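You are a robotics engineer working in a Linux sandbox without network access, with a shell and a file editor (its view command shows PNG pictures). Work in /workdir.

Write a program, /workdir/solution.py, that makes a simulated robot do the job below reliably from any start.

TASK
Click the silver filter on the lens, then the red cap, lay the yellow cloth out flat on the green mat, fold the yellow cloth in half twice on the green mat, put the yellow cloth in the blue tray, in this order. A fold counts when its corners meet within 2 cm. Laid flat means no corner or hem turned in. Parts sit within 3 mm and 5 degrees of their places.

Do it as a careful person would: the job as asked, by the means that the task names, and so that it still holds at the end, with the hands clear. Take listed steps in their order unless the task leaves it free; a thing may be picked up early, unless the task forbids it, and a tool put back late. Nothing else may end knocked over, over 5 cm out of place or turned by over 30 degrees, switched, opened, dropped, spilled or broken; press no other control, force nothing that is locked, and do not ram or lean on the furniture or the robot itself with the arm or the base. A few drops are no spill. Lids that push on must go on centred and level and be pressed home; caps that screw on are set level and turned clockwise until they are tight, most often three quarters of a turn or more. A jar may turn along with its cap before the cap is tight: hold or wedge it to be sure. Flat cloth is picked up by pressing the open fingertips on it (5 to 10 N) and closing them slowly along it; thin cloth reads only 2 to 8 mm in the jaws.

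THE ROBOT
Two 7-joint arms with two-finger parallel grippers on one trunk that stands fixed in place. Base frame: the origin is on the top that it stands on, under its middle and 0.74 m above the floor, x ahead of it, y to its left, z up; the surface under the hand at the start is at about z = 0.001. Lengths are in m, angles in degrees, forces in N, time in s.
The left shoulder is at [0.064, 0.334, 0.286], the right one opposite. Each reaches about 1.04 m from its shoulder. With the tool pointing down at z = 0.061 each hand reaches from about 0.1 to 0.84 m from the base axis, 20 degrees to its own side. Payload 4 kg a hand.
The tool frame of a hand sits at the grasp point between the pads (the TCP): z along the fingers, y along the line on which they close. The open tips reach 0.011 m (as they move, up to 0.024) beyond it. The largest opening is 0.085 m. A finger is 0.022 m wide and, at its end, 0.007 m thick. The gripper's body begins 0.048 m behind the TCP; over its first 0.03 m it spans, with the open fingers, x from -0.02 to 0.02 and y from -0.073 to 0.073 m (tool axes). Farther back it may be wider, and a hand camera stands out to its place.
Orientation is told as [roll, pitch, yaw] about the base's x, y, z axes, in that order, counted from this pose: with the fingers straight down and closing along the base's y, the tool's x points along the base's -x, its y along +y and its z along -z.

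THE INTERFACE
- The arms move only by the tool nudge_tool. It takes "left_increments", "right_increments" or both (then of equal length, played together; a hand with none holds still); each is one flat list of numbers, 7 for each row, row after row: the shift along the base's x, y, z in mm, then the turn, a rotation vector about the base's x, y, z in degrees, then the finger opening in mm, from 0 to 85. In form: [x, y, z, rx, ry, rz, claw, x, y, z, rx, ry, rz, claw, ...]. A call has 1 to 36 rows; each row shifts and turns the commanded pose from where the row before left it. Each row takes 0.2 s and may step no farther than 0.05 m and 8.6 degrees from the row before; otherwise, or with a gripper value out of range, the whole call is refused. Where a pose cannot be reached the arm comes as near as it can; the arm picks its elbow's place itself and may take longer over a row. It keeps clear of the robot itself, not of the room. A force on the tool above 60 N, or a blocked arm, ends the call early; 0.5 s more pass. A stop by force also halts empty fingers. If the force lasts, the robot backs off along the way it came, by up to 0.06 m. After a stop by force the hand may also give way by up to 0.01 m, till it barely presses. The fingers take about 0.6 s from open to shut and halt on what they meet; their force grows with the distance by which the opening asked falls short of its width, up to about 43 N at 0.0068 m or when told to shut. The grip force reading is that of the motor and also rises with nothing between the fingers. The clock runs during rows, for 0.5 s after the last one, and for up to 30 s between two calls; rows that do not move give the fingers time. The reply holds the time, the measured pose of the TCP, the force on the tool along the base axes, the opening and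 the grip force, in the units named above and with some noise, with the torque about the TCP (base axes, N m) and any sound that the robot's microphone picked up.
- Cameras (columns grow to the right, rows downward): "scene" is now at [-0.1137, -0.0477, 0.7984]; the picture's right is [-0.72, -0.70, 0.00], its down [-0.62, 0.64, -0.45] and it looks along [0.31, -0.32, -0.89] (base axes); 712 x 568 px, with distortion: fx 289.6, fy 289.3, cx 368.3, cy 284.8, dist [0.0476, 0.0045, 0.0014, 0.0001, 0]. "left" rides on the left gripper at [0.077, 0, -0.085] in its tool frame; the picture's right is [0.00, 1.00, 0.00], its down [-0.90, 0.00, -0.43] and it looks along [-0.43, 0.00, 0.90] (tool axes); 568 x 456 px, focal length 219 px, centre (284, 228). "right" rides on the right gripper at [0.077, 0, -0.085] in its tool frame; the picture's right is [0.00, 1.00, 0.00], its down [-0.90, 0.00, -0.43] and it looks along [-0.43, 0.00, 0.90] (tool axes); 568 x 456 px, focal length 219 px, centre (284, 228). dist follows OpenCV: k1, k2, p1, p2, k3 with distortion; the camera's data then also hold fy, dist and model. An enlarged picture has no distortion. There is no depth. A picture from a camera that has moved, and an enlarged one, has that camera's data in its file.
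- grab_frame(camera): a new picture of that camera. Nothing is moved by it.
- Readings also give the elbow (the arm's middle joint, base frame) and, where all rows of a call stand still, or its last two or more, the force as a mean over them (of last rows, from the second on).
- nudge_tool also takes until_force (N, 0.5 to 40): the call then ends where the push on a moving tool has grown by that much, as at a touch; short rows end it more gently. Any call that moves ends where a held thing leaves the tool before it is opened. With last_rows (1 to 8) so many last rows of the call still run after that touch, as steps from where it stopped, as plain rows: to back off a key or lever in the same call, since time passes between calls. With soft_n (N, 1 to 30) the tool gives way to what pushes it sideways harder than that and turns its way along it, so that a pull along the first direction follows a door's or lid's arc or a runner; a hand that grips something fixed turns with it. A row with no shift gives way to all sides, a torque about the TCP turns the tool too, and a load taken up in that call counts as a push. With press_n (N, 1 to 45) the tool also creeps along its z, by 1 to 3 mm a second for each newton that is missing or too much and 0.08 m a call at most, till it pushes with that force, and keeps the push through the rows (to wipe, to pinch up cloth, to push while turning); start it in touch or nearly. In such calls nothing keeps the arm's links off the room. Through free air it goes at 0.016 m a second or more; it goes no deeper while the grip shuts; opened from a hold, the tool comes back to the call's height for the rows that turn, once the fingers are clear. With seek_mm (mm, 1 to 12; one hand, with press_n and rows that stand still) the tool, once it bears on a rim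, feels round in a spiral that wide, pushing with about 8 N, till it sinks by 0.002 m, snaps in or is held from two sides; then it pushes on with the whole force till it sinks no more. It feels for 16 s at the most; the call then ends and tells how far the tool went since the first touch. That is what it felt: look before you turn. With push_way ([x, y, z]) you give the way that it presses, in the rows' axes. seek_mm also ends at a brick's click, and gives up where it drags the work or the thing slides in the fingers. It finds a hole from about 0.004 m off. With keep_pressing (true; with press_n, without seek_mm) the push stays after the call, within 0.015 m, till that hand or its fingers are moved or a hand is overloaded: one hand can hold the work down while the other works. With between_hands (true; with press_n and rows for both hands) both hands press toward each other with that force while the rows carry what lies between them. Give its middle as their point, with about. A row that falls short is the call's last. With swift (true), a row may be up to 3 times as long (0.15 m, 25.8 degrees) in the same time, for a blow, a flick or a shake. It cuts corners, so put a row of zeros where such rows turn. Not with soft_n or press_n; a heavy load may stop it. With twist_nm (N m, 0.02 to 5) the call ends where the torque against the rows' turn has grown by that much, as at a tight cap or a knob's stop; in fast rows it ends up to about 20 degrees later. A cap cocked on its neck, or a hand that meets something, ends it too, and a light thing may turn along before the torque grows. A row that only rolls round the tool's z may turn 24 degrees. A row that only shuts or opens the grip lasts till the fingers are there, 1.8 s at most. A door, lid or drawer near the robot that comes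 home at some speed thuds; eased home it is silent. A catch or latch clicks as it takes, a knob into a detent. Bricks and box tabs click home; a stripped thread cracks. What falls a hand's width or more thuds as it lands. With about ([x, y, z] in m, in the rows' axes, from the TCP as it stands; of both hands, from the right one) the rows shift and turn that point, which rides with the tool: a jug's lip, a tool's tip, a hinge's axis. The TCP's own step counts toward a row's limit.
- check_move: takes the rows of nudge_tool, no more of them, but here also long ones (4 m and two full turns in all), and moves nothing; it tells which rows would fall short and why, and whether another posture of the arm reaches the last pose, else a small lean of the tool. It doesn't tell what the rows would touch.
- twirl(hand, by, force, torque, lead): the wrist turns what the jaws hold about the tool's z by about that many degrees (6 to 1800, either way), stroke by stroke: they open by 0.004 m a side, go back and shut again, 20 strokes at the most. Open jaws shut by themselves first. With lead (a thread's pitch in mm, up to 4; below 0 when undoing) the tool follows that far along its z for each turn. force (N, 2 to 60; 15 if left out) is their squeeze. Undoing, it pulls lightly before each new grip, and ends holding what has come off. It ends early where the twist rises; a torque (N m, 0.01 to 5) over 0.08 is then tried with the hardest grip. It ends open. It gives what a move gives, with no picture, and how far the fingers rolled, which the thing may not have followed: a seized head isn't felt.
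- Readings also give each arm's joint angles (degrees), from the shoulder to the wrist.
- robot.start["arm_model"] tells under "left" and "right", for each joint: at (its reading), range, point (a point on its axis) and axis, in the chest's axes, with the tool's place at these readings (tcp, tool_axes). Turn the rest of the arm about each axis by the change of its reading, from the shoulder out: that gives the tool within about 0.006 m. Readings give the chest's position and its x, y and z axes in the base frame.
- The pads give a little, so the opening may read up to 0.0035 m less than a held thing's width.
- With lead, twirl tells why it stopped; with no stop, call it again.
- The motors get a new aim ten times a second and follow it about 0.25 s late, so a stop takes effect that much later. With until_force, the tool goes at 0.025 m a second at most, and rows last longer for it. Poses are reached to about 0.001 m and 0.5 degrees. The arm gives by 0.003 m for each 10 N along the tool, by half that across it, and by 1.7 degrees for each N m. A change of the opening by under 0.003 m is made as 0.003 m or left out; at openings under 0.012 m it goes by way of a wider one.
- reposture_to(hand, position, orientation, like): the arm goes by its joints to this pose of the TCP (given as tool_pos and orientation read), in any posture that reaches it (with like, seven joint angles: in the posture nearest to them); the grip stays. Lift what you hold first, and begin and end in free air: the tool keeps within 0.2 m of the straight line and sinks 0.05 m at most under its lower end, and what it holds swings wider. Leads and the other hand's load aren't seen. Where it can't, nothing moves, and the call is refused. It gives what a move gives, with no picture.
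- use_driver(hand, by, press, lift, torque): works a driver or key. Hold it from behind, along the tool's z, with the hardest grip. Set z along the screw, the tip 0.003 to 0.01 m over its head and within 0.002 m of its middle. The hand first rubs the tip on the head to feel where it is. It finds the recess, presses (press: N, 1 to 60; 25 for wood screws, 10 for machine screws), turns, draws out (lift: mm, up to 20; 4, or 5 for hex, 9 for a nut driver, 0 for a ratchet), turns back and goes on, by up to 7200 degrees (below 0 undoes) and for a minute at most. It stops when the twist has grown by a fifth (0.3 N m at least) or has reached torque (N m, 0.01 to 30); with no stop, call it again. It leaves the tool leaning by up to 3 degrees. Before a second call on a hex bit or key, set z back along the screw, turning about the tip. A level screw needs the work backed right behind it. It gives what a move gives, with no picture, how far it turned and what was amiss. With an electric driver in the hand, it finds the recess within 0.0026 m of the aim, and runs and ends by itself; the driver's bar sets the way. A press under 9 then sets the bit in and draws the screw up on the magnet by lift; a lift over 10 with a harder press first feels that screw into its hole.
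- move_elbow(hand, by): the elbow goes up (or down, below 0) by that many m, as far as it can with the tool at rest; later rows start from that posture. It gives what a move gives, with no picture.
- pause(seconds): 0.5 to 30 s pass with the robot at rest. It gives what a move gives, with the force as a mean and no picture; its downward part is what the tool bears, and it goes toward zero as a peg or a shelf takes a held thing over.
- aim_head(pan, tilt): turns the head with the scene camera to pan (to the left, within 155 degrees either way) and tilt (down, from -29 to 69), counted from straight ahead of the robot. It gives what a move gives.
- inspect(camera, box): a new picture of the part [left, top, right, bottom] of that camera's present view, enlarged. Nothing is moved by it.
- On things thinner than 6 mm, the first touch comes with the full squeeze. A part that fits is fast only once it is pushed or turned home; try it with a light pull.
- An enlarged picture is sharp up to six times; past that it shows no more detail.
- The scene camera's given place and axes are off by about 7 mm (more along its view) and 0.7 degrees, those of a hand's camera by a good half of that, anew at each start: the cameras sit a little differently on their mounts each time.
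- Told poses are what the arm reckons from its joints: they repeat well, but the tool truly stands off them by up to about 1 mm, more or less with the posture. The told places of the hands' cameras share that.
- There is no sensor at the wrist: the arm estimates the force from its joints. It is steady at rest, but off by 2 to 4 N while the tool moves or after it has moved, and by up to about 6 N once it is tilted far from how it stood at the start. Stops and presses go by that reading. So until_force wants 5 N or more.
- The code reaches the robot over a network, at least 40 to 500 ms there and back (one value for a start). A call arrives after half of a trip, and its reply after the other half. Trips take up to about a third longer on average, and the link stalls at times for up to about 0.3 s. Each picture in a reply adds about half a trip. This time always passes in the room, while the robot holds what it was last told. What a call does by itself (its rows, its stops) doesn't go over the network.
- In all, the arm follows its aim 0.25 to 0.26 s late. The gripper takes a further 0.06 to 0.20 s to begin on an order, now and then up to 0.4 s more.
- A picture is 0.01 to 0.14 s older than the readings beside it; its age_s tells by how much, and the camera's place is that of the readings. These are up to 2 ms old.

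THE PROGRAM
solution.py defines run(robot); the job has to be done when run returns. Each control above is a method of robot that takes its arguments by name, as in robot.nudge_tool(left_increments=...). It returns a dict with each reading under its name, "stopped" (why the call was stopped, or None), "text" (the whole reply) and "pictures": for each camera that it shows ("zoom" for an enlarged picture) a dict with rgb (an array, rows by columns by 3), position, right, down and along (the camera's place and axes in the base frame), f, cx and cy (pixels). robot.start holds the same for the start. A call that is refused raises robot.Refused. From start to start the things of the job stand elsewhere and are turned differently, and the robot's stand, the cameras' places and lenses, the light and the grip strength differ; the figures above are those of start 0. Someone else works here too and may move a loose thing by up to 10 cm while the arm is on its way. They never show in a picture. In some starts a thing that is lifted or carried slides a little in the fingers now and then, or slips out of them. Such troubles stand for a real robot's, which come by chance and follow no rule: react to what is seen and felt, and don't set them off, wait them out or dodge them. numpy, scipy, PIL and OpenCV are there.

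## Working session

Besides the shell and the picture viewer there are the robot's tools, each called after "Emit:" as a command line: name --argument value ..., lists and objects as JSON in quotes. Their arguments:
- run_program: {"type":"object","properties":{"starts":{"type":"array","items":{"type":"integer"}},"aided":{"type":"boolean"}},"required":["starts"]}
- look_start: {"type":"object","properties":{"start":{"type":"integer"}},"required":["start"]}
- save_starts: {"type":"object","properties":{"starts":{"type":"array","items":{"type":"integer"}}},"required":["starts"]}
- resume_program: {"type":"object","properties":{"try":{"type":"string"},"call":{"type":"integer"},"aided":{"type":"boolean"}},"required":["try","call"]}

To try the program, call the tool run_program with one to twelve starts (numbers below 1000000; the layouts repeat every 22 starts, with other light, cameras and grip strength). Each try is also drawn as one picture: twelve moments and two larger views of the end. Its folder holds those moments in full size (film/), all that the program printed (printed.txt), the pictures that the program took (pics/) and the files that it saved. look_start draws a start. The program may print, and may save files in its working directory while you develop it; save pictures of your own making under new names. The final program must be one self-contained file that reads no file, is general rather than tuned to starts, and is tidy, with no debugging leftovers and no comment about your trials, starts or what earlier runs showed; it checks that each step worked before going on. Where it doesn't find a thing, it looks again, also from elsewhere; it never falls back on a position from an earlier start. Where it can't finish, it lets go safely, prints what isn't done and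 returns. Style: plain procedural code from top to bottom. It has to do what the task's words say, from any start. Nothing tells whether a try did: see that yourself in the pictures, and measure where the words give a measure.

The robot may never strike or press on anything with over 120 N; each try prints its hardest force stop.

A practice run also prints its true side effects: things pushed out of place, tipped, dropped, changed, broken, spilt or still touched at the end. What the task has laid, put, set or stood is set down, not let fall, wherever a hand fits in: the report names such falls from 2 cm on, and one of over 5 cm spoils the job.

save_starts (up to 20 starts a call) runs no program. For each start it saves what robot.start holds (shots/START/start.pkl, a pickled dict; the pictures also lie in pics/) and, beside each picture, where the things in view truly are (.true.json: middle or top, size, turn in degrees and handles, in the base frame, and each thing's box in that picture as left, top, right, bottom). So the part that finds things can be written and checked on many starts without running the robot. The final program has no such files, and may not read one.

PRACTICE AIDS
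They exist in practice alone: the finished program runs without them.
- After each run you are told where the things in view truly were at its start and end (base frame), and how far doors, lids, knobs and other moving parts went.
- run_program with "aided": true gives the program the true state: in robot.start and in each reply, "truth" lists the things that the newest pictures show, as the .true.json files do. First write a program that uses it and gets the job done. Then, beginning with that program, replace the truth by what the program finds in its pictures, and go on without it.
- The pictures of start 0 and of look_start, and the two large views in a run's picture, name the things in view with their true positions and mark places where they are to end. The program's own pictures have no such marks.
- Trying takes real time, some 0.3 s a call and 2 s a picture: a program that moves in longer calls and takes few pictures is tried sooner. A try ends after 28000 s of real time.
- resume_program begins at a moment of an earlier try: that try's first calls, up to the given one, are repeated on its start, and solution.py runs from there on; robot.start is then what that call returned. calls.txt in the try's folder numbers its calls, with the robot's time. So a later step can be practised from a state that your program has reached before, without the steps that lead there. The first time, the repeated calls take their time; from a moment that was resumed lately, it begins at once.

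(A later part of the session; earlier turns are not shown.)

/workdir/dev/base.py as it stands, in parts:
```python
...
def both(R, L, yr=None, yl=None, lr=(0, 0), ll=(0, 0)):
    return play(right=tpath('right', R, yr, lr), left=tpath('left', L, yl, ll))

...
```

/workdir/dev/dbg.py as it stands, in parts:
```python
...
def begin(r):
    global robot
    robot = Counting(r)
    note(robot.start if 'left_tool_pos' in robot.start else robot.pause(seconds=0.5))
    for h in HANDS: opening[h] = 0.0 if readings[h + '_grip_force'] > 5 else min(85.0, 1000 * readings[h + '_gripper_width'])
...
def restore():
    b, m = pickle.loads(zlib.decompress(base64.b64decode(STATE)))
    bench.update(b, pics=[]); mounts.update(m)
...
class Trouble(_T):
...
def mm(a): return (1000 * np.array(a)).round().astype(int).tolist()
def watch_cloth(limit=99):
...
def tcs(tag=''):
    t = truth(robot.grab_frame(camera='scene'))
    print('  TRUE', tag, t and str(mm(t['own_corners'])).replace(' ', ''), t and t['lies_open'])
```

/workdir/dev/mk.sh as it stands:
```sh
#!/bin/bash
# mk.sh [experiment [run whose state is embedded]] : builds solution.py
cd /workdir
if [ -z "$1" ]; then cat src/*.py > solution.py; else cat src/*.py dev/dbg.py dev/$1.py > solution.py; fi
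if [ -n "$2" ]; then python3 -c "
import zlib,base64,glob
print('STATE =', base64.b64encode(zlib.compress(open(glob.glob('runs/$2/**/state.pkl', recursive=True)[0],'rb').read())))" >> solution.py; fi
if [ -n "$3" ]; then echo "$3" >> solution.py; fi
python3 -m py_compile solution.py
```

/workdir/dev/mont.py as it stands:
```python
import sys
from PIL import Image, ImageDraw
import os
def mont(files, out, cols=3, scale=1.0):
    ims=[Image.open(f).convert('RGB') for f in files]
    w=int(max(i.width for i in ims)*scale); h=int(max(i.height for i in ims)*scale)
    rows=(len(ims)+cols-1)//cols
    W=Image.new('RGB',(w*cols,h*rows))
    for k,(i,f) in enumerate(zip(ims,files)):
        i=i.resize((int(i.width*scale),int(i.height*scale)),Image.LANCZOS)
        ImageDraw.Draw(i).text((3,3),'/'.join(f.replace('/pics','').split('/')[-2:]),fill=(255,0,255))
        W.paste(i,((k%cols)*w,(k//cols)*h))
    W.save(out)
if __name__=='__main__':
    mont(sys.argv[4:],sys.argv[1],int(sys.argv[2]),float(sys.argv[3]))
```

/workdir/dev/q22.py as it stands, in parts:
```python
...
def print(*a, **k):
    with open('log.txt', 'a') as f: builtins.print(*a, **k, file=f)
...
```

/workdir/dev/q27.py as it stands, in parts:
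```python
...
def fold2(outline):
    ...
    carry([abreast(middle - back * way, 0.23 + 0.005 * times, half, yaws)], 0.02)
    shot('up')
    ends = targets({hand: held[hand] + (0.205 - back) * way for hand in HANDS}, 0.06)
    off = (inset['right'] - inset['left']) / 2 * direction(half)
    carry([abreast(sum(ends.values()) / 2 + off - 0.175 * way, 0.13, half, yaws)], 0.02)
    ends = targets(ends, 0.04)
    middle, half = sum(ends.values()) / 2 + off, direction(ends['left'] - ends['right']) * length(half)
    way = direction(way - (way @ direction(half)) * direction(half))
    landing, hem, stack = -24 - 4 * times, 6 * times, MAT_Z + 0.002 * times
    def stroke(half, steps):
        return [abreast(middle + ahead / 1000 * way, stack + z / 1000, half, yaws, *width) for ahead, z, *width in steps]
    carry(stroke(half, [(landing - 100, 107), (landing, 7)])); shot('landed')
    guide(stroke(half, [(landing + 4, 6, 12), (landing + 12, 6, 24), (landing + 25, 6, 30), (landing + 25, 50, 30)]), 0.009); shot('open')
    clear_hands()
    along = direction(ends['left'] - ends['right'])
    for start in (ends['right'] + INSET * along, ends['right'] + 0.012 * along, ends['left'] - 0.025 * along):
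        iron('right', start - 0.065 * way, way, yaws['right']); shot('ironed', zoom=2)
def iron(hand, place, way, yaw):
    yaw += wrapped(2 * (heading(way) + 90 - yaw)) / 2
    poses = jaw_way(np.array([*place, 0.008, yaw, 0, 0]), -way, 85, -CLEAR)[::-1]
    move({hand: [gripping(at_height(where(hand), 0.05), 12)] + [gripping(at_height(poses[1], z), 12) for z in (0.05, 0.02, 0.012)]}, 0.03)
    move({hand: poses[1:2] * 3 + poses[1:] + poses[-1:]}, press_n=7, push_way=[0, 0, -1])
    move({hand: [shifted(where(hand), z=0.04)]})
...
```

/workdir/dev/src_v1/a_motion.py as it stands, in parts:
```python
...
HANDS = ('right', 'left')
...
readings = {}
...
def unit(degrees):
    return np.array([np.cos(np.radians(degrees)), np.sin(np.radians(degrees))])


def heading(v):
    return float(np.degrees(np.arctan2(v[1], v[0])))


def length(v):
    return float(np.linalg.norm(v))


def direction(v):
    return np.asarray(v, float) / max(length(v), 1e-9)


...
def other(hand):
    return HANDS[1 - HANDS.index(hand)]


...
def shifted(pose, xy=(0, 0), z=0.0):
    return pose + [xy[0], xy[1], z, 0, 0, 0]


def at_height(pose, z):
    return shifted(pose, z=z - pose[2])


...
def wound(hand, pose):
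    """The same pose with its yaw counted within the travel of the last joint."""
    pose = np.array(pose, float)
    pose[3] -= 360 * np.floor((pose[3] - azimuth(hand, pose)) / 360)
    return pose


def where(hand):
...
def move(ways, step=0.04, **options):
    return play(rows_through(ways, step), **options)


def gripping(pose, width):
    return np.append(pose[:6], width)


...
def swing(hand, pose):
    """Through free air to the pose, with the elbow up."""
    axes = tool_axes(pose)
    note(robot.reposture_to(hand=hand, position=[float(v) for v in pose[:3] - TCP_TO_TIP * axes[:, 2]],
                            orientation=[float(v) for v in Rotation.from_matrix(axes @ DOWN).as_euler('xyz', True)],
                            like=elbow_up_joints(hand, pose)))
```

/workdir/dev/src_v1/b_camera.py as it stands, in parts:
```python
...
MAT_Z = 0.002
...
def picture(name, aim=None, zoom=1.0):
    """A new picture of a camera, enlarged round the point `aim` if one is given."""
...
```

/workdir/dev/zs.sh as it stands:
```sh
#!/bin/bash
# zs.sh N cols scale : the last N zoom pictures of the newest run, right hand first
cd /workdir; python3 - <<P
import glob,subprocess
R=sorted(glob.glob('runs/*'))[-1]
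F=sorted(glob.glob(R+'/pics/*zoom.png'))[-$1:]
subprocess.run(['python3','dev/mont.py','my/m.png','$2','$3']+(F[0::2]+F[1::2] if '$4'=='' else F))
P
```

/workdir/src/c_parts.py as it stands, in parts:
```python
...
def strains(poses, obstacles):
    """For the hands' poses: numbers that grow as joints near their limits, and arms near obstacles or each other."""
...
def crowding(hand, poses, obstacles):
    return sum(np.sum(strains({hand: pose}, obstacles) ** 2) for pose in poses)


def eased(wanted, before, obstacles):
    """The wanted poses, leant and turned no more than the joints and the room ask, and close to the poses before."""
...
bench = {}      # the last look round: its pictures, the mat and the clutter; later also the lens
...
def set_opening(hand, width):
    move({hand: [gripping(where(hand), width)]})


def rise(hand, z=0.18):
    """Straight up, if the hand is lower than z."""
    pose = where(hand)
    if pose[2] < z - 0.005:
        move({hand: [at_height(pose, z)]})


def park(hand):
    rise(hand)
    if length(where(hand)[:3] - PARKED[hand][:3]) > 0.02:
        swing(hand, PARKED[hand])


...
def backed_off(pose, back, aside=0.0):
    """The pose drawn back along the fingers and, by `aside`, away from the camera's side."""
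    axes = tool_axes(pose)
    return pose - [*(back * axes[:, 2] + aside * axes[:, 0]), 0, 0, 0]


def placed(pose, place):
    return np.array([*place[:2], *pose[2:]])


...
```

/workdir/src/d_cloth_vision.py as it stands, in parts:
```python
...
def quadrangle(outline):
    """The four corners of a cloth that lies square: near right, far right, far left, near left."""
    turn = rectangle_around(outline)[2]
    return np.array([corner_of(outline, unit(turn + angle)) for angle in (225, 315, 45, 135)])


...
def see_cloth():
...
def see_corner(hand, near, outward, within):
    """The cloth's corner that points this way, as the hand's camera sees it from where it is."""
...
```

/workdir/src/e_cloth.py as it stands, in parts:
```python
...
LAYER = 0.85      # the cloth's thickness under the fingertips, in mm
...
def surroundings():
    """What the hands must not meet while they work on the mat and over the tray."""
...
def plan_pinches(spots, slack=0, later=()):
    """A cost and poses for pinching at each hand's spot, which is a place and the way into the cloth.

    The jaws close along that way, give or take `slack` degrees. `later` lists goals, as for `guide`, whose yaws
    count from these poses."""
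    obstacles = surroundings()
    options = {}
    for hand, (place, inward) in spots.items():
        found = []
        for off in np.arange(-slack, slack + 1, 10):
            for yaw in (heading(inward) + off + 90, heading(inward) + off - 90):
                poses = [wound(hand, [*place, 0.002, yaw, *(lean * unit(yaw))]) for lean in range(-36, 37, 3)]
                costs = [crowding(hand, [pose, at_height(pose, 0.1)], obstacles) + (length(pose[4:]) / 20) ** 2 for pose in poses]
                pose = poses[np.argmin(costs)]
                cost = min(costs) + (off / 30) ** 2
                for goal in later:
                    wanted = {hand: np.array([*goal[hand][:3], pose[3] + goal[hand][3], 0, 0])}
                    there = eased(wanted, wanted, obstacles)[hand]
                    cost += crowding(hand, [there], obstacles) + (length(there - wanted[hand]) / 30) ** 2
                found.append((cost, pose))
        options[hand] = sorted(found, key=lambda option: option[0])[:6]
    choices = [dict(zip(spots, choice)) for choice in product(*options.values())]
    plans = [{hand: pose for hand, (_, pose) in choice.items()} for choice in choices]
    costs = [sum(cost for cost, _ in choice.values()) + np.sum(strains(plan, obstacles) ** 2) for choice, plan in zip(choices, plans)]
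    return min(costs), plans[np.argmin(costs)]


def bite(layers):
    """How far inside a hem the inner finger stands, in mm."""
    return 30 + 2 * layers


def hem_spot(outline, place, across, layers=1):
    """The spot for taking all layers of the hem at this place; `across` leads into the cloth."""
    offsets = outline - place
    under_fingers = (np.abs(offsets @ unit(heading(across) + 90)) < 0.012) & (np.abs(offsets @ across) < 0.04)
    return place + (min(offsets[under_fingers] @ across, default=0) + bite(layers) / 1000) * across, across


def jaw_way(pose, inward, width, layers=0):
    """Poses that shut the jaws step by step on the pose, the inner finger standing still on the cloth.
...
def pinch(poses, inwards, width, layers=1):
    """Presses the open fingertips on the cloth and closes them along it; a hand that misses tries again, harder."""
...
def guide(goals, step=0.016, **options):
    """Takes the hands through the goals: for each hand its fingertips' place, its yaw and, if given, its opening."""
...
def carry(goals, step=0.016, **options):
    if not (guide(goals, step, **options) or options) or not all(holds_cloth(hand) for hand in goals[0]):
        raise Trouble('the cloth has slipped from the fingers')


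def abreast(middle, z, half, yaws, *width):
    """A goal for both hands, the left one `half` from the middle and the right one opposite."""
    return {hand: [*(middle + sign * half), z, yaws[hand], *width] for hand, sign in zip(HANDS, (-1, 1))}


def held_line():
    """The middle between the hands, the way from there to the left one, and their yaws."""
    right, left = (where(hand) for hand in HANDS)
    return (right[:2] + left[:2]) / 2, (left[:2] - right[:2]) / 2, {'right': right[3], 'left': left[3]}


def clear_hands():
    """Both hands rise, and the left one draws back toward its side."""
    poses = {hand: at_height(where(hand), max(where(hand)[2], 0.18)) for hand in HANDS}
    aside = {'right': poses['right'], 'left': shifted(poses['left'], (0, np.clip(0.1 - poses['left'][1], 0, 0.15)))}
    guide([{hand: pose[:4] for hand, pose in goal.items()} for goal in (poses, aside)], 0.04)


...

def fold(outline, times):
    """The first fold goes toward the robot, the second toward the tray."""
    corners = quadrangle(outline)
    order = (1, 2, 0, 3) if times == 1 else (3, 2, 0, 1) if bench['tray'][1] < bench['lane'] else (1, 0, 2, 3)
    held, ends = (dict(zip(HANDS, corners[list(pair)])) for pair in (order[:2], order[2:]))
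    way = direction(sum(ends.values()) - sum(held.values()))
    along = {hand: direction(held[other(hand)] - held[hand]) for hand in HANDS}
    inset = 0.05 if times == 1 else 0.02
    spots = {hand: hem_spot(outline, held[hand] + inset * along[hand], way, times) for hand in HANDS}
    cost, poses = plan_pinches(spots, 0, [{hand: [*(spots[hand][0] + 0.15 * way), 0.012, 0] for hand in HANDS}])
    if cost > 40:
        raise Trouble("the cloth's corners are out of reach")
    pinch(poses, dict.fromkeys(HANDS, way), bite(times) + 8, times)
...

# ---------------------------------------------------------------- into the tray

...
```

View /workdir/my/m.png

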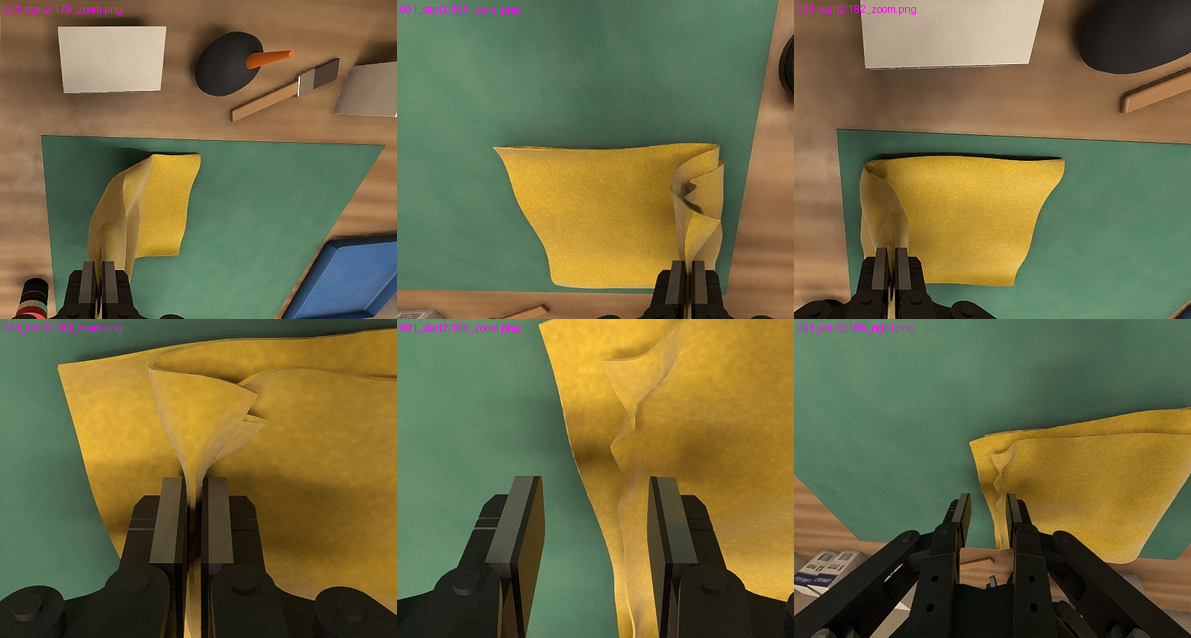

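```bash
cd /workdir; sed -i 's/gripping(at_height(poses\[1\], z), 12)/gripping(at_height(poses[1][:6], z), 12)/; s/landing, hem, stack = -24 - 4 \* times/landing, hem, stack = -38/' dev/q27.py; dev/mk.sh q27 083_start2 "INSET=0.045; FI=0.025; CLEAR=4"
```

```text
(no output)
```

Emit:
resume_program --try "runs/083_start2" --call 124 --aided true

```text
start 2: the program ran to its end; ended at 513 s after 52 calls; force stops 0; side effects: none; picture: runs/092_start2/film.png
truly, at the start (base frame, m): zoom lens middle [0.224, -0.127, 0.033], turned 80.0 degrees; silver filter middle [0.352, -0.07, 0.011], turned 91.0 degrees; red cap middle [0.133, -0.03, 0.007], turned -67.0 degrees; yellow cloth middle [0.205, -0.415, 0.012], its own corners [[0.057, -0.475, 0.016], [0.184, -0.629, 0.003], [0.297, -0.334, 0.003], [0.296, -0.23, 0.011]], 43% lying open; green mat top [0.228, -0.43, 0.002], turned 90.0 degrees; lens tray top [0.195, -0.834, 0.004], turned -86.0 degrees; white stock carton middle [0.558, -0.6, 0.038], turned -84.0 degrees; white stock carton middle [0.57, -0.678, 0.038], turned -93.0 degrees; white stock carton middle [0.558, -0.756, 0.038], turned -88.0 degrees; dusting brush middle [0.548, -0.481, 0.004], turned -65.0 degrees; white stock carton middle [0.57, -0.834, 0.038], turned -99.0 degrees; dust blower middle [0.568, -0.37, 0.063], turned 90.0 degrees; white stock carton middle [0.563, -0.24, 0.03], turned -86.0 degrees
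truly, at the end (base frame, m): zoom lens middle [0.223, -0.127, 0.033], turned 80.0 degrees; silver filter middle [0.223, -0.127, 0.067], turned 109.0 degrees; red cap middle [0.223, -0.127, 0.075], turned -97.0 degrees; yellow cloth middle [0.375, -0.316, 0.007], its own corners [[0.291, -0.39, 0.003], [0.284, -0.385, 0.003], [0.281, -0.389, 0.004], [0.291, -0.406, 0.01]], 26% lying open; green mat top [0.228, -0.43, 0.002], turned 90.0 degrees; lens tray top [0.195, -0.834, 0.004], turned -86.0 degrees; wiring chart middle [0.517, 0.315, 0.133], turned -90.0 degrees; dust blower middle [0.568, -0.37, 0.063], turned 90.0 degrees; dusting brush middle [0.548, -0.481, 0.004], turned -65.0 degrees; white stock carton middle [0.558, -0.6, 0.038], turned -84.0 degrees; blue patch plug middle [0.138, 0.095, 0.008], turned -25.0 degrees; white stock carton middle [0.563, -0.24, 0.03], turned -86.0 degrees; green patch plug middle [0.103, 0.12, 0.008], turned -25.0 degrees
  401 see_cloth #6 (a0.535,[176,360,182,353],(0.51,[[310,-566,4],[307,-569,14],[290,-217,10],[295,-217,3]]))
    fold2 [(335,-245,362,0,0),(447,-234,182,0,0)] [41, 95]
held [337, -241, 4] [[-27,-325,5],[-30,-327,14],[-36,14,14],[-30,4,6]]
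up [334, -219, 237] [[-42,-172,3],[-46,-167,14],[-42,4,240],[-31,2,237]]
landed [332, -356, 15] [[-40,-35,4],[-45,-30,11],[-39,13,24],[-30,5,22]]
open [332, -381, 55] [[-40,-10,3],[-47,-5,7],[-42,-10,14],[-35,3,20]]
ironed [337, -372, 33] [[-45,-20,3],[-52,-14,8],[-53,-22,11],[-40,-49,42]]
ironed [304, -372, 35] [[-13,-18,3],[-20,-13,3],[-23,-17,4],[-13,-34,10]]
   ! 477.3 ['right hand out of reach, approached as far as the arm can: row 5 (row 5: the arm would meet the other arm; short by 0.013 m and 1.0 degrees)']
   ! 478.4 ["right hand out of reach, approached as far as the arm can: row 1 (row 1: the arm would meet the robot's body; short by 0.029 m and 1.0 degrees)"]
ironed [398, -345, 90] [[-107,-45,3],[-114,-40,3],[-117,-44,4],[-107,-61,10]]
  510 see_cloth #52 (a0.270,[167,183,185,165],(0.26,[[291,-390,3],[284,-385,3],[281,-389,4],[291,-406,10]]))
```

```bash
cd /workdir; R=$(ls -d runs/* | tail -1); python3 dev/mont.py my/m.png 3 0.7 $(ls $R/pics/*zoom.png | tail -5) $(ls $R/pics/*right.png | tail -2 | head -1)
```

```text
(no output)
```

View /workdir/my/m.png

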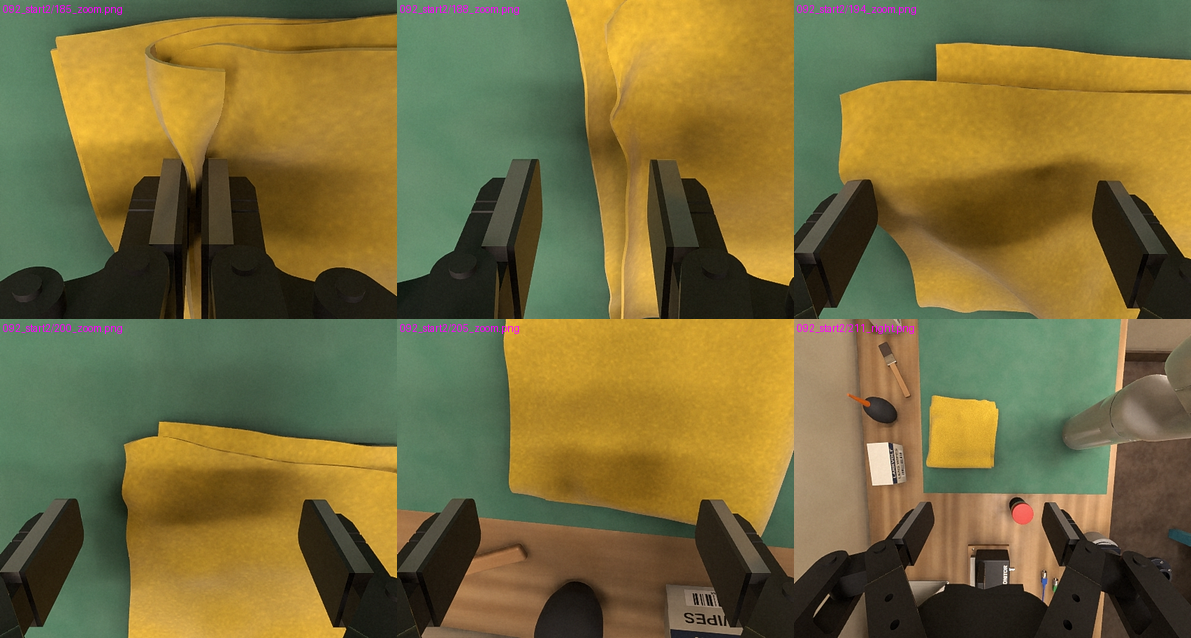

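```bash
cd /workdir; sed -i "s/^    clear_hands()/    clear_hands(); park('left')/" dev/q27.py; dev/mk.sh q27 083_start2 "INSET=0.045; FI=0.025; CLEAR=8"
```

```text
(no output)
```

Emit:
resume_program --try "runs/083_start2" --call 124 --aided true

```text
start 2: the program ran to its end; ended at 517 s after 52 calls; force stops 0; side effects: none; picture: runs/093_start2/film.png
truly, at the start (base frame, m): zoom lens middle [0.224, -0.127, 0.033], turned 80.0 degrees; silver filter middle [0.352, -0.07, 0.011], turned 91.0 degrees; red cap middle [0.133, -0.03, 0.007], turned -67.0 degrees; yellow cloth middle [0.205, -0.415, 0.012], its own corners [[0.057, -0.475, 0.016], [0.184, -0.629, 0.003], [0.297, -0.334, 0.003], [0.296, -0.23, 0.011]], 43% lying open; green mat top [0.228, -0.43, 0.002], turned 90.0 degrees; lens tray top [0.195, -0.834, 0.004], turned -86.0 degrees; white stock carton middle [0.558, -0.6, 0.038], turned -84.0 degrees; white stock carton middle [0.57, -0.678, 0.038], turned -93.0 degrees; white stock carton middle [0.558, -0.756, 0.038], turned -88.0 degrees; dusting brush middle [0.548, -0.481, 0.004], turned -65.0 degrees; white stock carton middle [0.57, -0.834, 0.038], turned -99.0 degrees; dust blower middle [0.568, -0.37, 0.063], turned 90.0 degrees; white stock carton middle [0.563, -0.24, 0.03], turned -86.0 degrees
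truly, at the end (base frame, m): zoom lens middle [0.223, -0.127, 0.033], turned 80.0 degrees; silver filter middle [0.223, -0.127, 0.067], turned 109.0 degrees; red cap middle [0.223, -0.127, 0.075], turned -97.0 degrees; yellow cloth middle [0.371, -0.308, 0.006], its own corners [[0.283, -0.387, 0.003], [0.278, -0.387, 0.008], [0.283, -0.39, 0.012], [0.282, -0.376, 0.017]], 26% lying open; green mat top [0.228, -0.43, 0.002], turned 90.0 degrees; lens tray top [0.195, -0.834, 0.004], turned -86.0 degrees; wiring chart middle [0.517, 0.315, 0.133], turned -90.0 degrees; dust blower middle [0.568, -0.37, 0.063], turned 90.0 degrees; dusting brush middle [0.548, -0.481, 0.004], turned -65.0 degrees; white stock carton middle [0.558, -0.6, 0.038], turned -84.0 degrees; blue patch plug middle [0.138, 0.095, 0.008], turned -25.0 degrees; white stock carton middle [0.563, -0.24, 0.03], turned -86.0 degrees; green patch plug middle [0.103, 0.12, 0.008], turned -25.0 degrees
  401 see_cloth #6 (a0.535,[174,357,183,356],(0.51,[[310,-566,4],[307,-569,14],[290,-217,10],[295,-217,3]]))
    fold2 [(336,-245,362,0,0),(449,-234,182,0,0)] [48, 100]
held [338, -244, 3] [[-28,-322,5],[-30,-324,14],[-39,15,15],[-38,12,4]]
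up [335, -220, 237] [[-48,-169,5],[-50,-170,13],[-42,9,237],[-37,10,232]]
landed [324, -357, 13] [[-37,-32,5],[-41,-32,12],[-39,21,20],[-34,20,14]]
open [323, -382, 56] [[-39,-7,3],[-43,-7,9],[-39,-10,16],[-37,6,23]]
ironed [332, -373, 35] [[-48,-16,3],[-52,-16,8],[-48,-20,14],[-49,-4,19]]
ironed [300, -374, 37] [[-17,-13,3],[-22,-13,8],[-17,-16,13],[-19,-1,17]]
ironed [428, -370, 33] [[-145,-17,3],[-150,-17,8],[-145,-20,12],[-146,-6,17]]
  515 see_cloth #52 (a0.264,[182,164,180,170],(0.26,[[283,-387,3],[278,-387,8],[283,-390,12],[282,-376,17]]))
```

```bash
cd /workdir; dev/zs.sh 5 5 0.55 x; dev/mk.sh q27 083_start0 "INSET=0.045; FI=0.025; CLEAR=8"; cp my/m.png my/m1.png
```

```text
(no output)
```

Emit:
resume_program --try "runs/083_start0" --call 130 --aided true

```text
start 0: the program crashed; ended at 441 s after 22 calls; force stops 0; side effects: lens cloth is still touched; picture: runs/094_start0/film.png
truly, at the start (base frame, m): zoom lens middle [0.356, -0.072, 0.033], turned 12.0 degrees; silver filter middle [0.258, -0.094, 0.011], turned -125.0 degrees; red cap middle [0.036, -0.14, 0.008], turned 4.0 degrees; yellow cloth middle [0.236, -0.431, 0.012], its own corners [[0.076, -0.447, 0.014], [0.157, -0.63, 0.003], [0.346, -0.377, 0.003], [0.374, -0.277, 0.01]], 43% lying open; green mat top [0.228, -0.43, 0.002], turned 90.0 degrees; lens tray top [0.14, -0.83, 0.004], turned -93.0 degrees; dust blower middle [0.568, -0.37, 0.063], turned 90.0 degrees; white stock carton middle [0.558, -0.6, 0.038], turned -84.0 degrees; dusting brush middle [0.548, -0.481, 0.004], turned -65.0 degrees; white stock carton middle [0.57, -0.678, 0.038], turned -93.0 degrees; white stock carton middle [0.563, -0.24, 0.03], turned -86.0 degrees; white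 stock carton middle [0.558, -0.756, 0.038], turned -88.0 degrees
truly, at the end (base frame, m): zoom lens middle [0.357, -0.073, 0.033], turned 12.0 degrees; silver filter middle [0.357, -0.073, 0.067], turned -142.0 degrees; red cap middle [0.357, -0.073, 0.075], turned 53.0 degrees; yellow cloth middle [0.386, -0.349, 0.006], its own corners [[0.301, -0.529, 0.005], [0.286, -0.516, 0.012], [0.321, -0.161, 0.01], [0.32, -0.174, 0.003]], 49% lying open; green mat top [0.228, -0.43, 0.002], turned 90.0 degrees; lens tray top [0.14, -0.83, 0.004], turned -93.0 degrees; white stock carton middle [0.563, -0.24, 0.03], turned -86.0 degrees; dust blower middle [0.568, -0.37, 0.063], turned 90.0 degrees; dusting brush middle [0.548, -0.481, 0.004], turned -65.0 degrees; blue patch plug middle [0.138, 0.095, 0.008], turned -25.0 degrees; yellow patch plug middle [0.068, 0.075, 0.008], turned -25.0 degrees; green patch plug middle [0.103, 0.12, 0.008], turned -25.0 degrees; red patch plug middle [-0.002, 0.085, 0.008], turned -25.0 degrees
 in row 1 (right hand): the arm was blocked; the commanded pose is now the measured one
   ! 430.6 ['right hand out of reach, approached as far as the arm can: row 2 (row 2: the arm would meet the other arm; short by 0.017 m and 0.0 degrees)', 'the right forearm leant on something, up to 8 N', 'har
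   ! 431.6 ["right hand out of reach, approached as far as the arm can: row 1 (row 1: the arm would meet the robot's body; short by 0.023 m and 0.0 degrees)", 'hardest press of base, trunk or arm so far: 41 N', 
miss ['right']    ! 434.2 ["right hand out of reach, approached as far as the arm can: row 5 (row 5: the arm would meet the robot's body; short by 0.005 m and 0.0 degrees)", 'the right forearm leant on something, up to 5 N', '
   ! 435.6 ['the right forearm leant on something, up to 5 N', 'hardest press of base, trunk or arm so far: 41 N']
   ! 436.6 ['right hand out of reach, approached as far as the arm can: row 1 (row 1: the arm would meet the other arm; short by 0.005 m and 0.0 degrees)', 'hardest press of base, trunk or arm so far: 41 N']
   ! 437.7 ["right hand out of reach, approached as far as the arm can: row 1 (row 1: the arm would meet the robot's body; short by 0.028 m and 0.0 degrees)", 'hardest press of base, trunk or arm so far: 41 N']
miss ['right']    ! 439.6 ['hardest press of base, trunk or arm so far: 41 N', 'stopped in row 5 (right hand): the arm was blocked (arm near the other arm); the commanded pose is now the measured one']
   ! 441.0 ['hardest press of base, trunk or arm so far: 41 N']
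  TROUBLE 441 the fingers did not catch the cloth [([0.339,-0.2,0.05,361,0,0],0.0422,0.0),([0.466,-0.213,0.009,182,7,-5],0.0027,12.4)]
Traceback (most recent call last):
  File "solution.py", line 1394, in run
    fold2(see_cloth()); see_cloth()
    ~~~~~^^^^^^^^^^^^^
  File "solution.py", line 1363, in fold2
    pinch(poses, dict.fromkeys(HANDS, way), bite(times) + 8, times)
    ~~~~~^^^^^^^^^^^^^^^^^^^^^^^^^^^^^^^^^^^^^^^^^^^^^^^^^^^^^^^^^^
  File "solution.py", line 1324, in p
    _p(poses, *a); print([round(1e4 * readings[h + '_gripper_width']) for h in poses])
    ~~^^^^^^^^^^^
  File "solution.py", line 948, in pinch
    raise Trouble('the fingers did not catch the cloth')
<run_path>.Trouble: the fingers did not catch the cloth
```

```bash
cd /workdir; dev/zs.sh 5 5 0.55 x; python3 -c "
import cv2,numpy as np
cv2.imwrite('my/m.png',np.vstack([cv2.imread('my/m1.png'),cv2.imread('my/m.png')]))"
```

```text
Traceback (most recent call last):
  File "/workdir/dev/mont.py", line 15, in <module>
    mont(sys.argv[4:],sys.argv[1],int(sys.argv[2]),float(sys.argv[3]))
    ~~~~^^^^^^^^^^^^^^^^^^^^^^^^^^^^^^^^^^^^^^^^^^^^^^^^^^^^^^^^^^^^^^
  File "/workdir/dev/mont.py", line 6, in mont
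    w=int(max(i.width for i in ims)*scale); h=int(max(i.height for i in ims)*scale)
          ~~~^^^^^^^^^^^^^^^^^^^^^^
ValueError: max() iterable argument is empty
```

View /workdir/my/m.png

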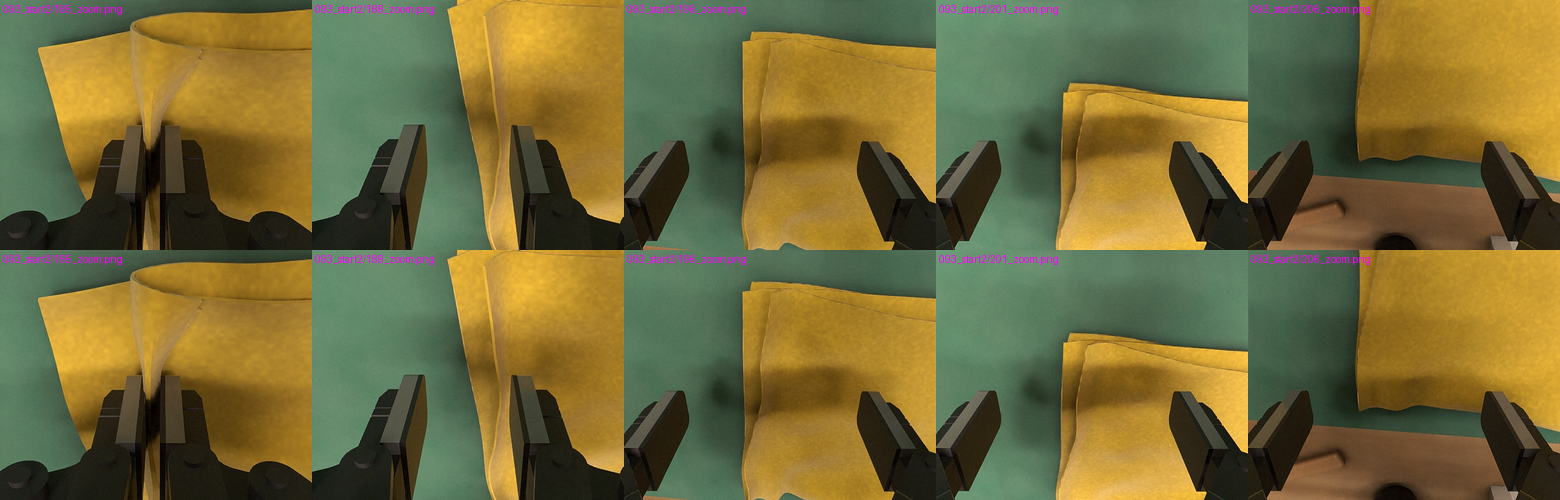

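```bash
cd /workdir; cp src/e_cloth.py dev/e_cloth_v2.py; python3 - <<'E'
s=open('src/e_cloth.py').read()
a=s.index("    obstacles = surroundings()\n    options = {}"); b=s.index("def bite(layers)")
s=s[:a]+'''    obstacles = surroundings()
    options = {}
    for hand, (place, inward) in spots.items():
        found = []
        for off in np.arange(-slack, slack + 1, 10):
            for yaw in (heading(inward) + off + 90, heading(inward) + off - 90):
                poses = [wound(hand, [*place, 0.002, yaw, *(lean * unit(yaw))]) for lean in range(-36, 37, 3)]
                costs = [crowding(hand, [pose, at_height(pose, 0.1)], obstacles) + (length(pose[4:]) / 20) ** 2 for pose in poses]
                best, extra = np.argmin(costs), (off / 30) ** 2
                for goal in later:
                    wanted = {hand: np.array([*goal[hand][:3], poses[best][3] + goal[hand][3], 0, 0])}
                    there = eased(wanted, wanted, obstacles)[hand]
                    extra += crowding(hand, [there], obstacles) + (length(there - wanted[hand]) / 30) ** 2
                found += [(costs[i] + extra, poses[i]) for i in range(best % 2, len(poses), 2)]
        options[hand] = sorted(found, key=lambda option: option[0])[:20]
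    choices = [dict(zip(spots, choice)) for choice in product(*options.values())]
    plans = [{hand: pose for hand, (_, pose) in choice.items()} for choice in choices]
    costs = [sum(cost for cost, _ in choice.values()) + 3 * np.sum(strains(plan, obstacles) ** 2) for choice, plan in zip(choices, plans)]
    return min(costs), plans[np.argmin(costs)]


'''+s[b:]
a=s.index("def fold(outline, times)"); b=s.index("# ---------------------------------------------------------------- into the tray")
s=s[:a]+'''def iron(corner, way, along, layers):
    """Flattens the curled hem at a corner: one finger pins the cloth, the other strokes outward as the jaws open."""
    plans = [plan_pinches({hand: (corner - 0.02 * way, way)}) for hand in HANDS]
    (hand, pose), = min(plans, key=lambda plan: plan[0])[1].items()
    pose = at_height(pose, MAT_Z + layers * LAYER / 1000)
    park(other(hand))
    rise(hand, 0.1)
    swing(hand, backed_off(pose, 0.1))
    for inset in (0.042, 0.012):
        stroke = jaw_way(shifted(placed(pose, corner + inset * along - 0.065 * way), z=0.003), -way, 85, -8)[-2::-1]
        move({hand: [stroke[0] + [0, 0, z, 0, 0, 0, 0] for z in (0.04, 0.012, 0.004)]}, 0.03)
        move({hand: stroke[:1] * 3 + stroke + stroke[-1:]}, press_n=7, push_way=[0, 0, -1])
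        pat = placed(pose, corner + inset * along - 0.016 * way)
        move({hand: [shifted(where(hand), z=0.03)] + [gripping(shifted(pat, z=z), 6) for z in (0.035, 0.035, 0.035, 0.012, 0, 0, 0.035)]}, 0.012)


def fold(outline, times):
    """The first fold goes toward the robot, the second toward the tray."""
    corners = quadrangle(outline)
    order = (1, 2, 0, 3) if times == 1 else (3, 2, 0, 1) if bench['tray'][1] < bench['lane'] else (0, 1, 3, 2)
    held, ends = (dict(zip(HANDS, corners[list(pair)])) for pair in (order[:2], order[2:]))
    if times == 2 and order[0] == 0:
        held, ends = ({hand: both[other(hand)] for hand in HANDS} for both in (held, ends))
    way = direction(sum(ends.values()) - sum(held.values()))
    along = {hand: direction(held[other(hand)] - held[hand]) for hand in HANDS}
    insets = {hand: 0.025 if times == 2 and held[hand][0] > corners[:, 0].mean() else 0.045 for hand in HANDS}
    spots = {hand: hem_spot(outline, held[hand] + insets[hand] * along[hand], way, times) for hand in HANDS}
    cost, poses = plan_pinches(spots, 0, [{hand: [*(spots[hand][0] + 0.15 * way), 0.012, 0] for hand in HANDS}])
    if cost > 40:
        raise Trouble("the cloth's corners are out of reach")
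    pinch(poses, dict.fromkeys(HANDS, way), bite(times) + 8, times)

    def targets(expected, within):
        return {hand: see_corner(hand, expected[hand], way - along[hand], within) for hand in HANDS}

    def between(ends):
        return sum(ends[hand] + insets[hand] * along[hand] for hand in HANDS) / 2

    # Lifted straight up, the cloth draws its other end along, into easy reach.
    middle, half, yaws = held_line()
    back = 0.025 if times == 2 else np.clip(bench['far'] + 0.014 - middle[0], 0, 0.15)
    carry([abreast(middle - back * way, 0.23 + 0.005 * times, half, yaws)], 0.02)
    ends = targets({hand: held[hand] + (0.205 - back) * way for hand in HANDS}, 0.06)
    carry([abreast(between(ends) - 0.175 * way, 0.13, half, yaws)], 0.02)
    ends = targets(ends, 0.04)
    half = direction(ends['left'] - ends['right']) * length(half)
    way = direction(way - (way @ direction(half)) * direction(half))
    landing = between(ends) - (0.022 + 0.008 * times) * way

    def stroke(steps):
        return [abreast(landing + ahead / 1000 * way, MAT_Z + 0.002 * times + z / 1000, half, yaws, *width) for ahead, z, *width in steps]

    carry(stroke([(-100, 107), (0, 7)]))
    # The rear finger tips the standing hem over.
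    guide(stroke([(4, 6, 12), (12, 6, 24), (25, 6, 30), (25, 50, 30)]), 0.009)
    clear_hands()
    for hand, sign in zip(HANDS, (1, -1)):
        iron(ends[hand], way, sign * direction(half), 2 * times)


'''+s[b:]
s=s.replace('''    order = (1, 2, 0, 3) if times == 1 else (3, 2, 0, 1) if bench['tray'][1] < bench['lane'] else (0, 1, 3, 2)
''','''    order = (1, 2, 0, 3) if times == 1 else (3, 2, 0, 1) if bench['tray'][1] < bench['lane'] else (1, 0, 2, 3)
''').replace('''    if times == 2 and order[0] == 0:
        held, ends = ({hand: both[other(hand)] for hand in HANDS} for both in (held, ends))
''','')
open('src/e_cloth.py','w').write(s)
E
cat > dev/q28.py <<'E'
_iron = iron
def iron(*a):
    tcs('before'); _iron(*a); tcs('ironed')
    h = min(HANDS, key=lambda h: where(h)[2]); picture(h, where(h)[:3] - [0, 0, 0.03], 2)
def run(r):
    begin(r); restore(); watch_cloth(99)
    for n in FOLDS: fold(see_cloth(), n)
    see_cloth()
E
dev/mk.sh q28 083_start0 "FOLDS=[2]"
```

```text
(no output)
```

Emit:
resume_program --try "runs/083_start0" --call 130 --aided true

```text
start 0: the program ran to its end; ended at 520 s after 51 calls; force stops 0; side effects: none; picture: runs/095_start0/film.png
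truly, at the start (base frame, m): zoom lens middle [0.356, -0.072, 0.033], turned 12.0 degrees; silver filter middle [0.258, -0.094, 0.011], turned -125.0 degrees; red cap middle [0.036, -0.14, 0.008], turned 4.0 degrees; yellow cloth middle [0.236, -0.431, 0.012], its own corners [[0.076, -0.447, 0.014], [0.157, -0.63, 0.003], [0.346, -0.377, 0.003], [0.374, -0.277, 0.01]], 43% lying open; green mat top [0.228, -0.43, 0.002], turned 90.0 degrees; lens tray top [0.14, -0.83, 0.004], turned -93.0 degrees; dust blower middle [0.568, -0.37, 0.063], turned 90.0 degrees; white stock carton middle [0.558, -0.6, 0.038], turned -84.0 degrees; dusting brush middle [0.548, -0.481, 0.004], turned -65.0 degrees; white stock carton middle [0.57, -0.678, 0.038], turned -93.0 degrees; white stock carton middle [0.563, -0.24, 0.03], turned -86.0 degrees; white stock carton middle [0.558, -0.756, 0.038], turned -88.0 degrees
truly, at the end (base frame, m): zoom lens middle [0.357, -0.073, 0.033], turned 12.0 degrees; silver filter middle [0.357, -0.073, 0.067], turned -142.0 degrees; red cap middle [0.357, -0.073, 0.075], turned 53.0 degrees; yellow cloth middle [0.369, -0.297, 0.007], its own corners [[0.294, -0.377, 0.003], [0.284, -0.373, 0.003], [0.287, -0.4, 0.006], [0.282, -0.371, 0.016]], 28% lying open; green mat top [0.228, -0.43, 0.002], turned 90.0 degrees; lens tray top [0.14, -0.83, 0.004], turned -93.0 degrees; wiring chart middle [0.517, 0.315, 0.133], turned -90.0 degrees; dust blower middle [0.568, -0.37, 0.063], turned 90.0 degrees; dusting brush middle [0.548, -0.481, 0.004], turned -65.0 degrees; white stock carton middle [0.558, -0.6, 0.038], turned -84.0 degrees; white stock carton middle [0.563, -0.24, 0.03], turned -86.0 degrees; blue patch plug middle [0.138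, 0.095, 0.008], turned -25.0 degrees; green patch plug middle [0.103, 0.12, 0.008], turned -25.0 degrees
  396 see_cloth #6 (a0.541,[181,359,185,357],(0.51,[[309,-544,3],[301,-544,13],[293,-191,8],[299,-194,3]]))
    fold [(339,-222,361,6,0),(454,-215,181,0,0)] [41, 92]
  TRUE before [[295,-378,3],[285,-373,5],[287,-384,16],[293,-366,22]] 0.26
  TRUE ironed [[294,-377,3],[284,-373,3],[285,-400,6],[280,-372,15]] 0.28
  TRUE before [[294,-377,3],[284,-373,3],[285,-400,6],[280,-372,15]] 0.28
  TRUE ironed [[294,-377,3],[284,-373,3],[287,-400,6],[282,-371,16]] 0.28
  518 see_cloth #51 (a0.293,[176,172,188,190],(0.28,[[294,-377,3],[284,-373,3],[287,-400,6],[282,-371,16]]))
```

```bash
cd /workdir; dev/zs.sh 2 2 0.8 x
```

```text
(no output)
```

View /workdir/my/m.png

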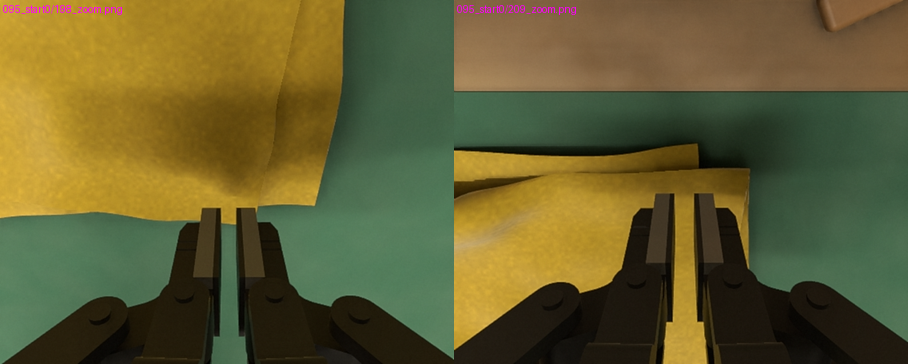

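```bash
cd /workdir; cat > dev/q29.py <<'E'
def side(tag):
    h = 'right'
    back = where(h)
    rise(h, 0.1)
    swing(h, wound(h, [0.27, YY, 0.05, 180, 50, 0])); set_opening(h, 85)
    picture(h, [0.29, YY, 0.01], 1.2); tcs(tag)
    move({h: [at_height(where(h), 0.15)]})
def iron(corner, way, along, layers):
    if along[0] < 0: return
    global YY; YY = corner[1] + 0.07
    hand = 'right'; park('left')
    pose = wound(hand, [*corner, MAT_Z + layers * LAYER / 1000, heading(way) + 90, 0, 0])
    def look(tag):
        rise(hand, 0.1); swing(hand, wound(hand, [0.275, YY, 0.035, 0, 25, 0])); set_opening(hand, 85)
        picture(hand); tcs(tag); rise(hand, 0.1); swing(hand, backed_off(pose, 0.1))
    print(mm(corner)); look('released')
    for inset in (0.042, 0.012):
        stroke = jaw_way(shifted(placed(pose, corner + inset * along - 0.065 * way), z=0.003), -way, 85, -8)[-2::-1]
        move({hand: [stroke[0] + [0, 0, z, 0, 0, 0, 0] for z in (0.04, 0.012, 0.004)]}, 0.03)
        move({hand: stroke[:1] * 3 + stroke + stroke[-1:]}, press_n=7, push_way=[0, 0, -1])
        look('stroked')
        pat = placed(pose, corner + inset * along - 0.016 * way)
        move({hand: [gripping(shifted(pat, z=z), 6) for z in (0.035, 0.035, 0.035, 0.012, 0, 0, 0.035)]}, 0.012)
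        look('patted')
    move({hand: [gripping(shifted(pat, z=z), 6) for z in (0.035, 0.035, 0.035, 0.012, -0.001, -0.001)]}, 0.012)
    print(readings['right_force'])
    move({hand: [shifted(pat, 0.02 * way, -0.001), shifted(pat, 0.02 * way, 0.03)]}, 0.005)
    look('dragged')
_guide = guide
def guide(goals, *a, **k):
    import sys
    if sys._getframe(1).f_code.co_name == 'fold': tcs('landed'); print(mm(where('right')[:3]))
    return _guide(goals, *a, **k)
def run(r):
    begin(r); restore(); watch_cloth(99)
    fold(see_cloth(), 2)
E
dev/mk.sh q29 083_start0
```

```text
(no output)
```

Emit:
resume_program --try "runs/083_start0" --call 130 --aided true

```text
start 0: the program crashed; ended at 453 s after 24 calls; force stops 0; side effects: none; picture: runs/096_start0/film.png
truly, at the start (base frame, m): zoom lens middle [0.356, -0.072, 0.033], turned 12.0 degrees; silver filter middle [0.258, -0.094, 0.011], turned -125.0 degrees; red cap middle [0.036, -0.14, 0.008], turned 4.0 degrees; yellow cloth middle [0.236, -0.431, 0.012], its own corners [[0.076, -0.447, 0.014], [0.157, -0.63, 0.003], [0.346, -0.377, 0.003], [0.374, -0.277, 0.01]], 43% lying open; green mat top [0.228, -0.43, 0.002], turned 90.0 degrees; lens tray top [0.14, -0.83, 0.004], turned -93.0 degrees; dust blower middle [0.568, -0.37, 0.063], turned 90.0 degrees; white stock carton middle [0.558, -0.6, 0.038], turned -84.0 degrees; dusting brush middle [0.548, -0.481, 0.004], turned -65.0 degrees; white stock carton middle [0.57, -0.678, 0.038], turned -93.0 degrees; white stock carton middle [0.563, -0.24, 0.03], turned -86.0 degrees; white stock carton middle [0.558, -0.756, 0.038], turned -88.0 degrees
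truly, at the end (base frame, m): zoom lens middle [0.357, -0.073, 0.033], turned 12.0 degrees; silver filter middle [0.357, -0.073, 0.067], turned -142.0 degrees; red cap middle [0.357, -0.073, 0.075], turned 53.0 degrees; yellow cloth middle [0.364, -0.285, 0.007], its own corners [[0.284, -0.367, 0.003], [0.275, -0.365, 0.006], [0.276, -0.368, 0.015], [0.284, -0.344, 0.022]], 27% lying open; green mat top [0.228, -0.43, 0.002], turned 90.0 degrees; lens tray top [0.14, -0.83, 0.004], turned -93.0 degrees; dust blower middle [0.568, -0.37, 0.063], turned 90.0 degrees; white stock carton middle [0.563, -0.24, 0.03], turned -86.0 degrees; wiring chart middle [0.517, 0.315, 0.133], turned -90.0 degrees; dusting brush middle [0.548, -0.481, 0.004], turned -65.0 degrees; white stock carton middle [0.558, -0.6, 0.038], turned -84.0 degrees; blue patch plug middle [0.138, 0.095, 0.008], turned -25.0 degrees; white stock carton middle [0.57, -0.678, 0.038], turned -93.0 degrees; green patch plug middle [0.103, 0.12, 0.008], turned -25.0 degrees
  396 see_cloth #6 (a0.541,[181,359,184,359],(0.51,[[309,-544,3],[301,-544,13],[293,-191,8],[299,-194,3]]))
    fold [(340,-221,361,6,0),(454,-215,181,0,0)] [31, 95]
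  TRUE landed [[284,-367,3],[277,-365,12],[285,-317,27],[290,-325,20]] 0.26
[320, -334, 14]
[280, -373]
Traceback (most recent call last):
  File "solution.py", line 1403, in run
    fold(see_cloth(), 2)
    ~~~~^^^^^^^^^^^^^^^^
  File "solution.py", line 1164, in fold
    iron(ends[hand], way, sign * direction(half), 2 * times)
    ~~~~^^^^^^^^^^^^^^^^^^^^^^^^^^^^^^^^^^^^^^^^^^^^^^^^^^^^
  File "solution.py", line 1383, in iron
    print(mm(corner)); look('released')
                       ~~~~^^^^^^^^^^^^
  File "solution.py", line 1381, in look
    rise(hand, 0.1); swing(hand, wound(hand, [0.275, YY, 0.035, 0, 25, 0])); set_opening(hand, 85)
                     ~~~~~^^^^^^^^^^^^^^^^^^^^^^^^^^^^^^^^^^^^^^^^^^^^^^^^^
  File "solution.py", line 178, in swing
    note(robot.reposture_to(hand=hand, position=[float(v) for v in pose[:3] - TCP_TO_TIP * axes[:, 2]],
         ~~~~~~~~~~~~~~~~~~^^^^^^^^^^^^^^^^^^^^^^^^^^^^^^^^^^^^^^^^^^^^^^^^^^^^^^^^^^^^^^^^^^^^^^^^^^^^
  File "solution.py", line 1362, in f
    out = getattr(s.r, n)(**k); CALLS[0] += 1
Refused: it found no way there; nothing moved
```

```bash
cd /workdir; R=$(ls -d runs/* | tail -1); python3 - <<E
import cv2,glob,numpy as np
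F=sorted(glob.glob('$R/pics/*right.png'))[-6:]
I=[cv2.resize(cv2.imread(f)[130:340,20:548],None,fx=1.3,fy=1.3,interpolation=cv2.INTER_CUBIC) for f in F]
cv2.imwrite('my/m.png',np.vstack([np.hstack(I[i:i+2]) for i in (0,2,4)]))
E
```

```text
Traceback (most recent call last):
  File "<stdin>", line 4, in <module>
ValueError: need at least one array to concatenate
```

View /workdir/my/m.png

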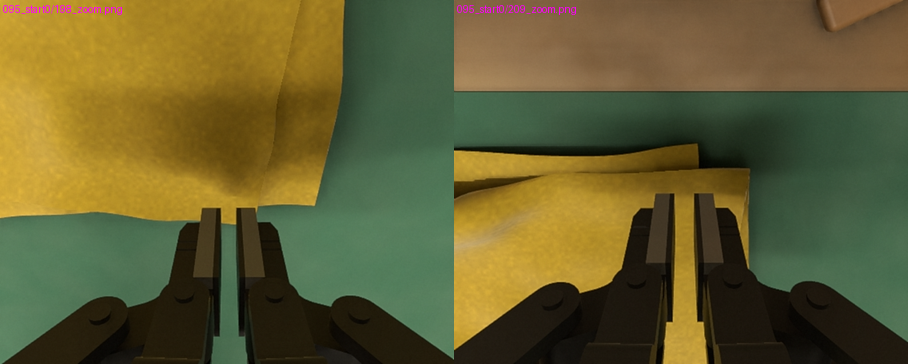

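```bash
cd /workdir; python3 - <<'E'
s=open('dev/q29.py').read()
s=s.replace("swing(hand, wound(hand, [0.275, YY, 0.035, 0, 25, 0])); set_opening(hand, 85)","set_opening(hand, 85); swing(hand, wound(hand, [*(corner + [-0.02, 0.0]), 0.06, 50, *(42 * unit(50))]))")
s=s.replace("picture(hand); tcs(tag)","picture(hand, [*(corner + [0.02, 0.04]), 0.01], 2); tcs(tag)")
open('dev/q29.py','w').write(s)
E
dev/mk.sh q29 083_start0
```

```text
(no output)
```

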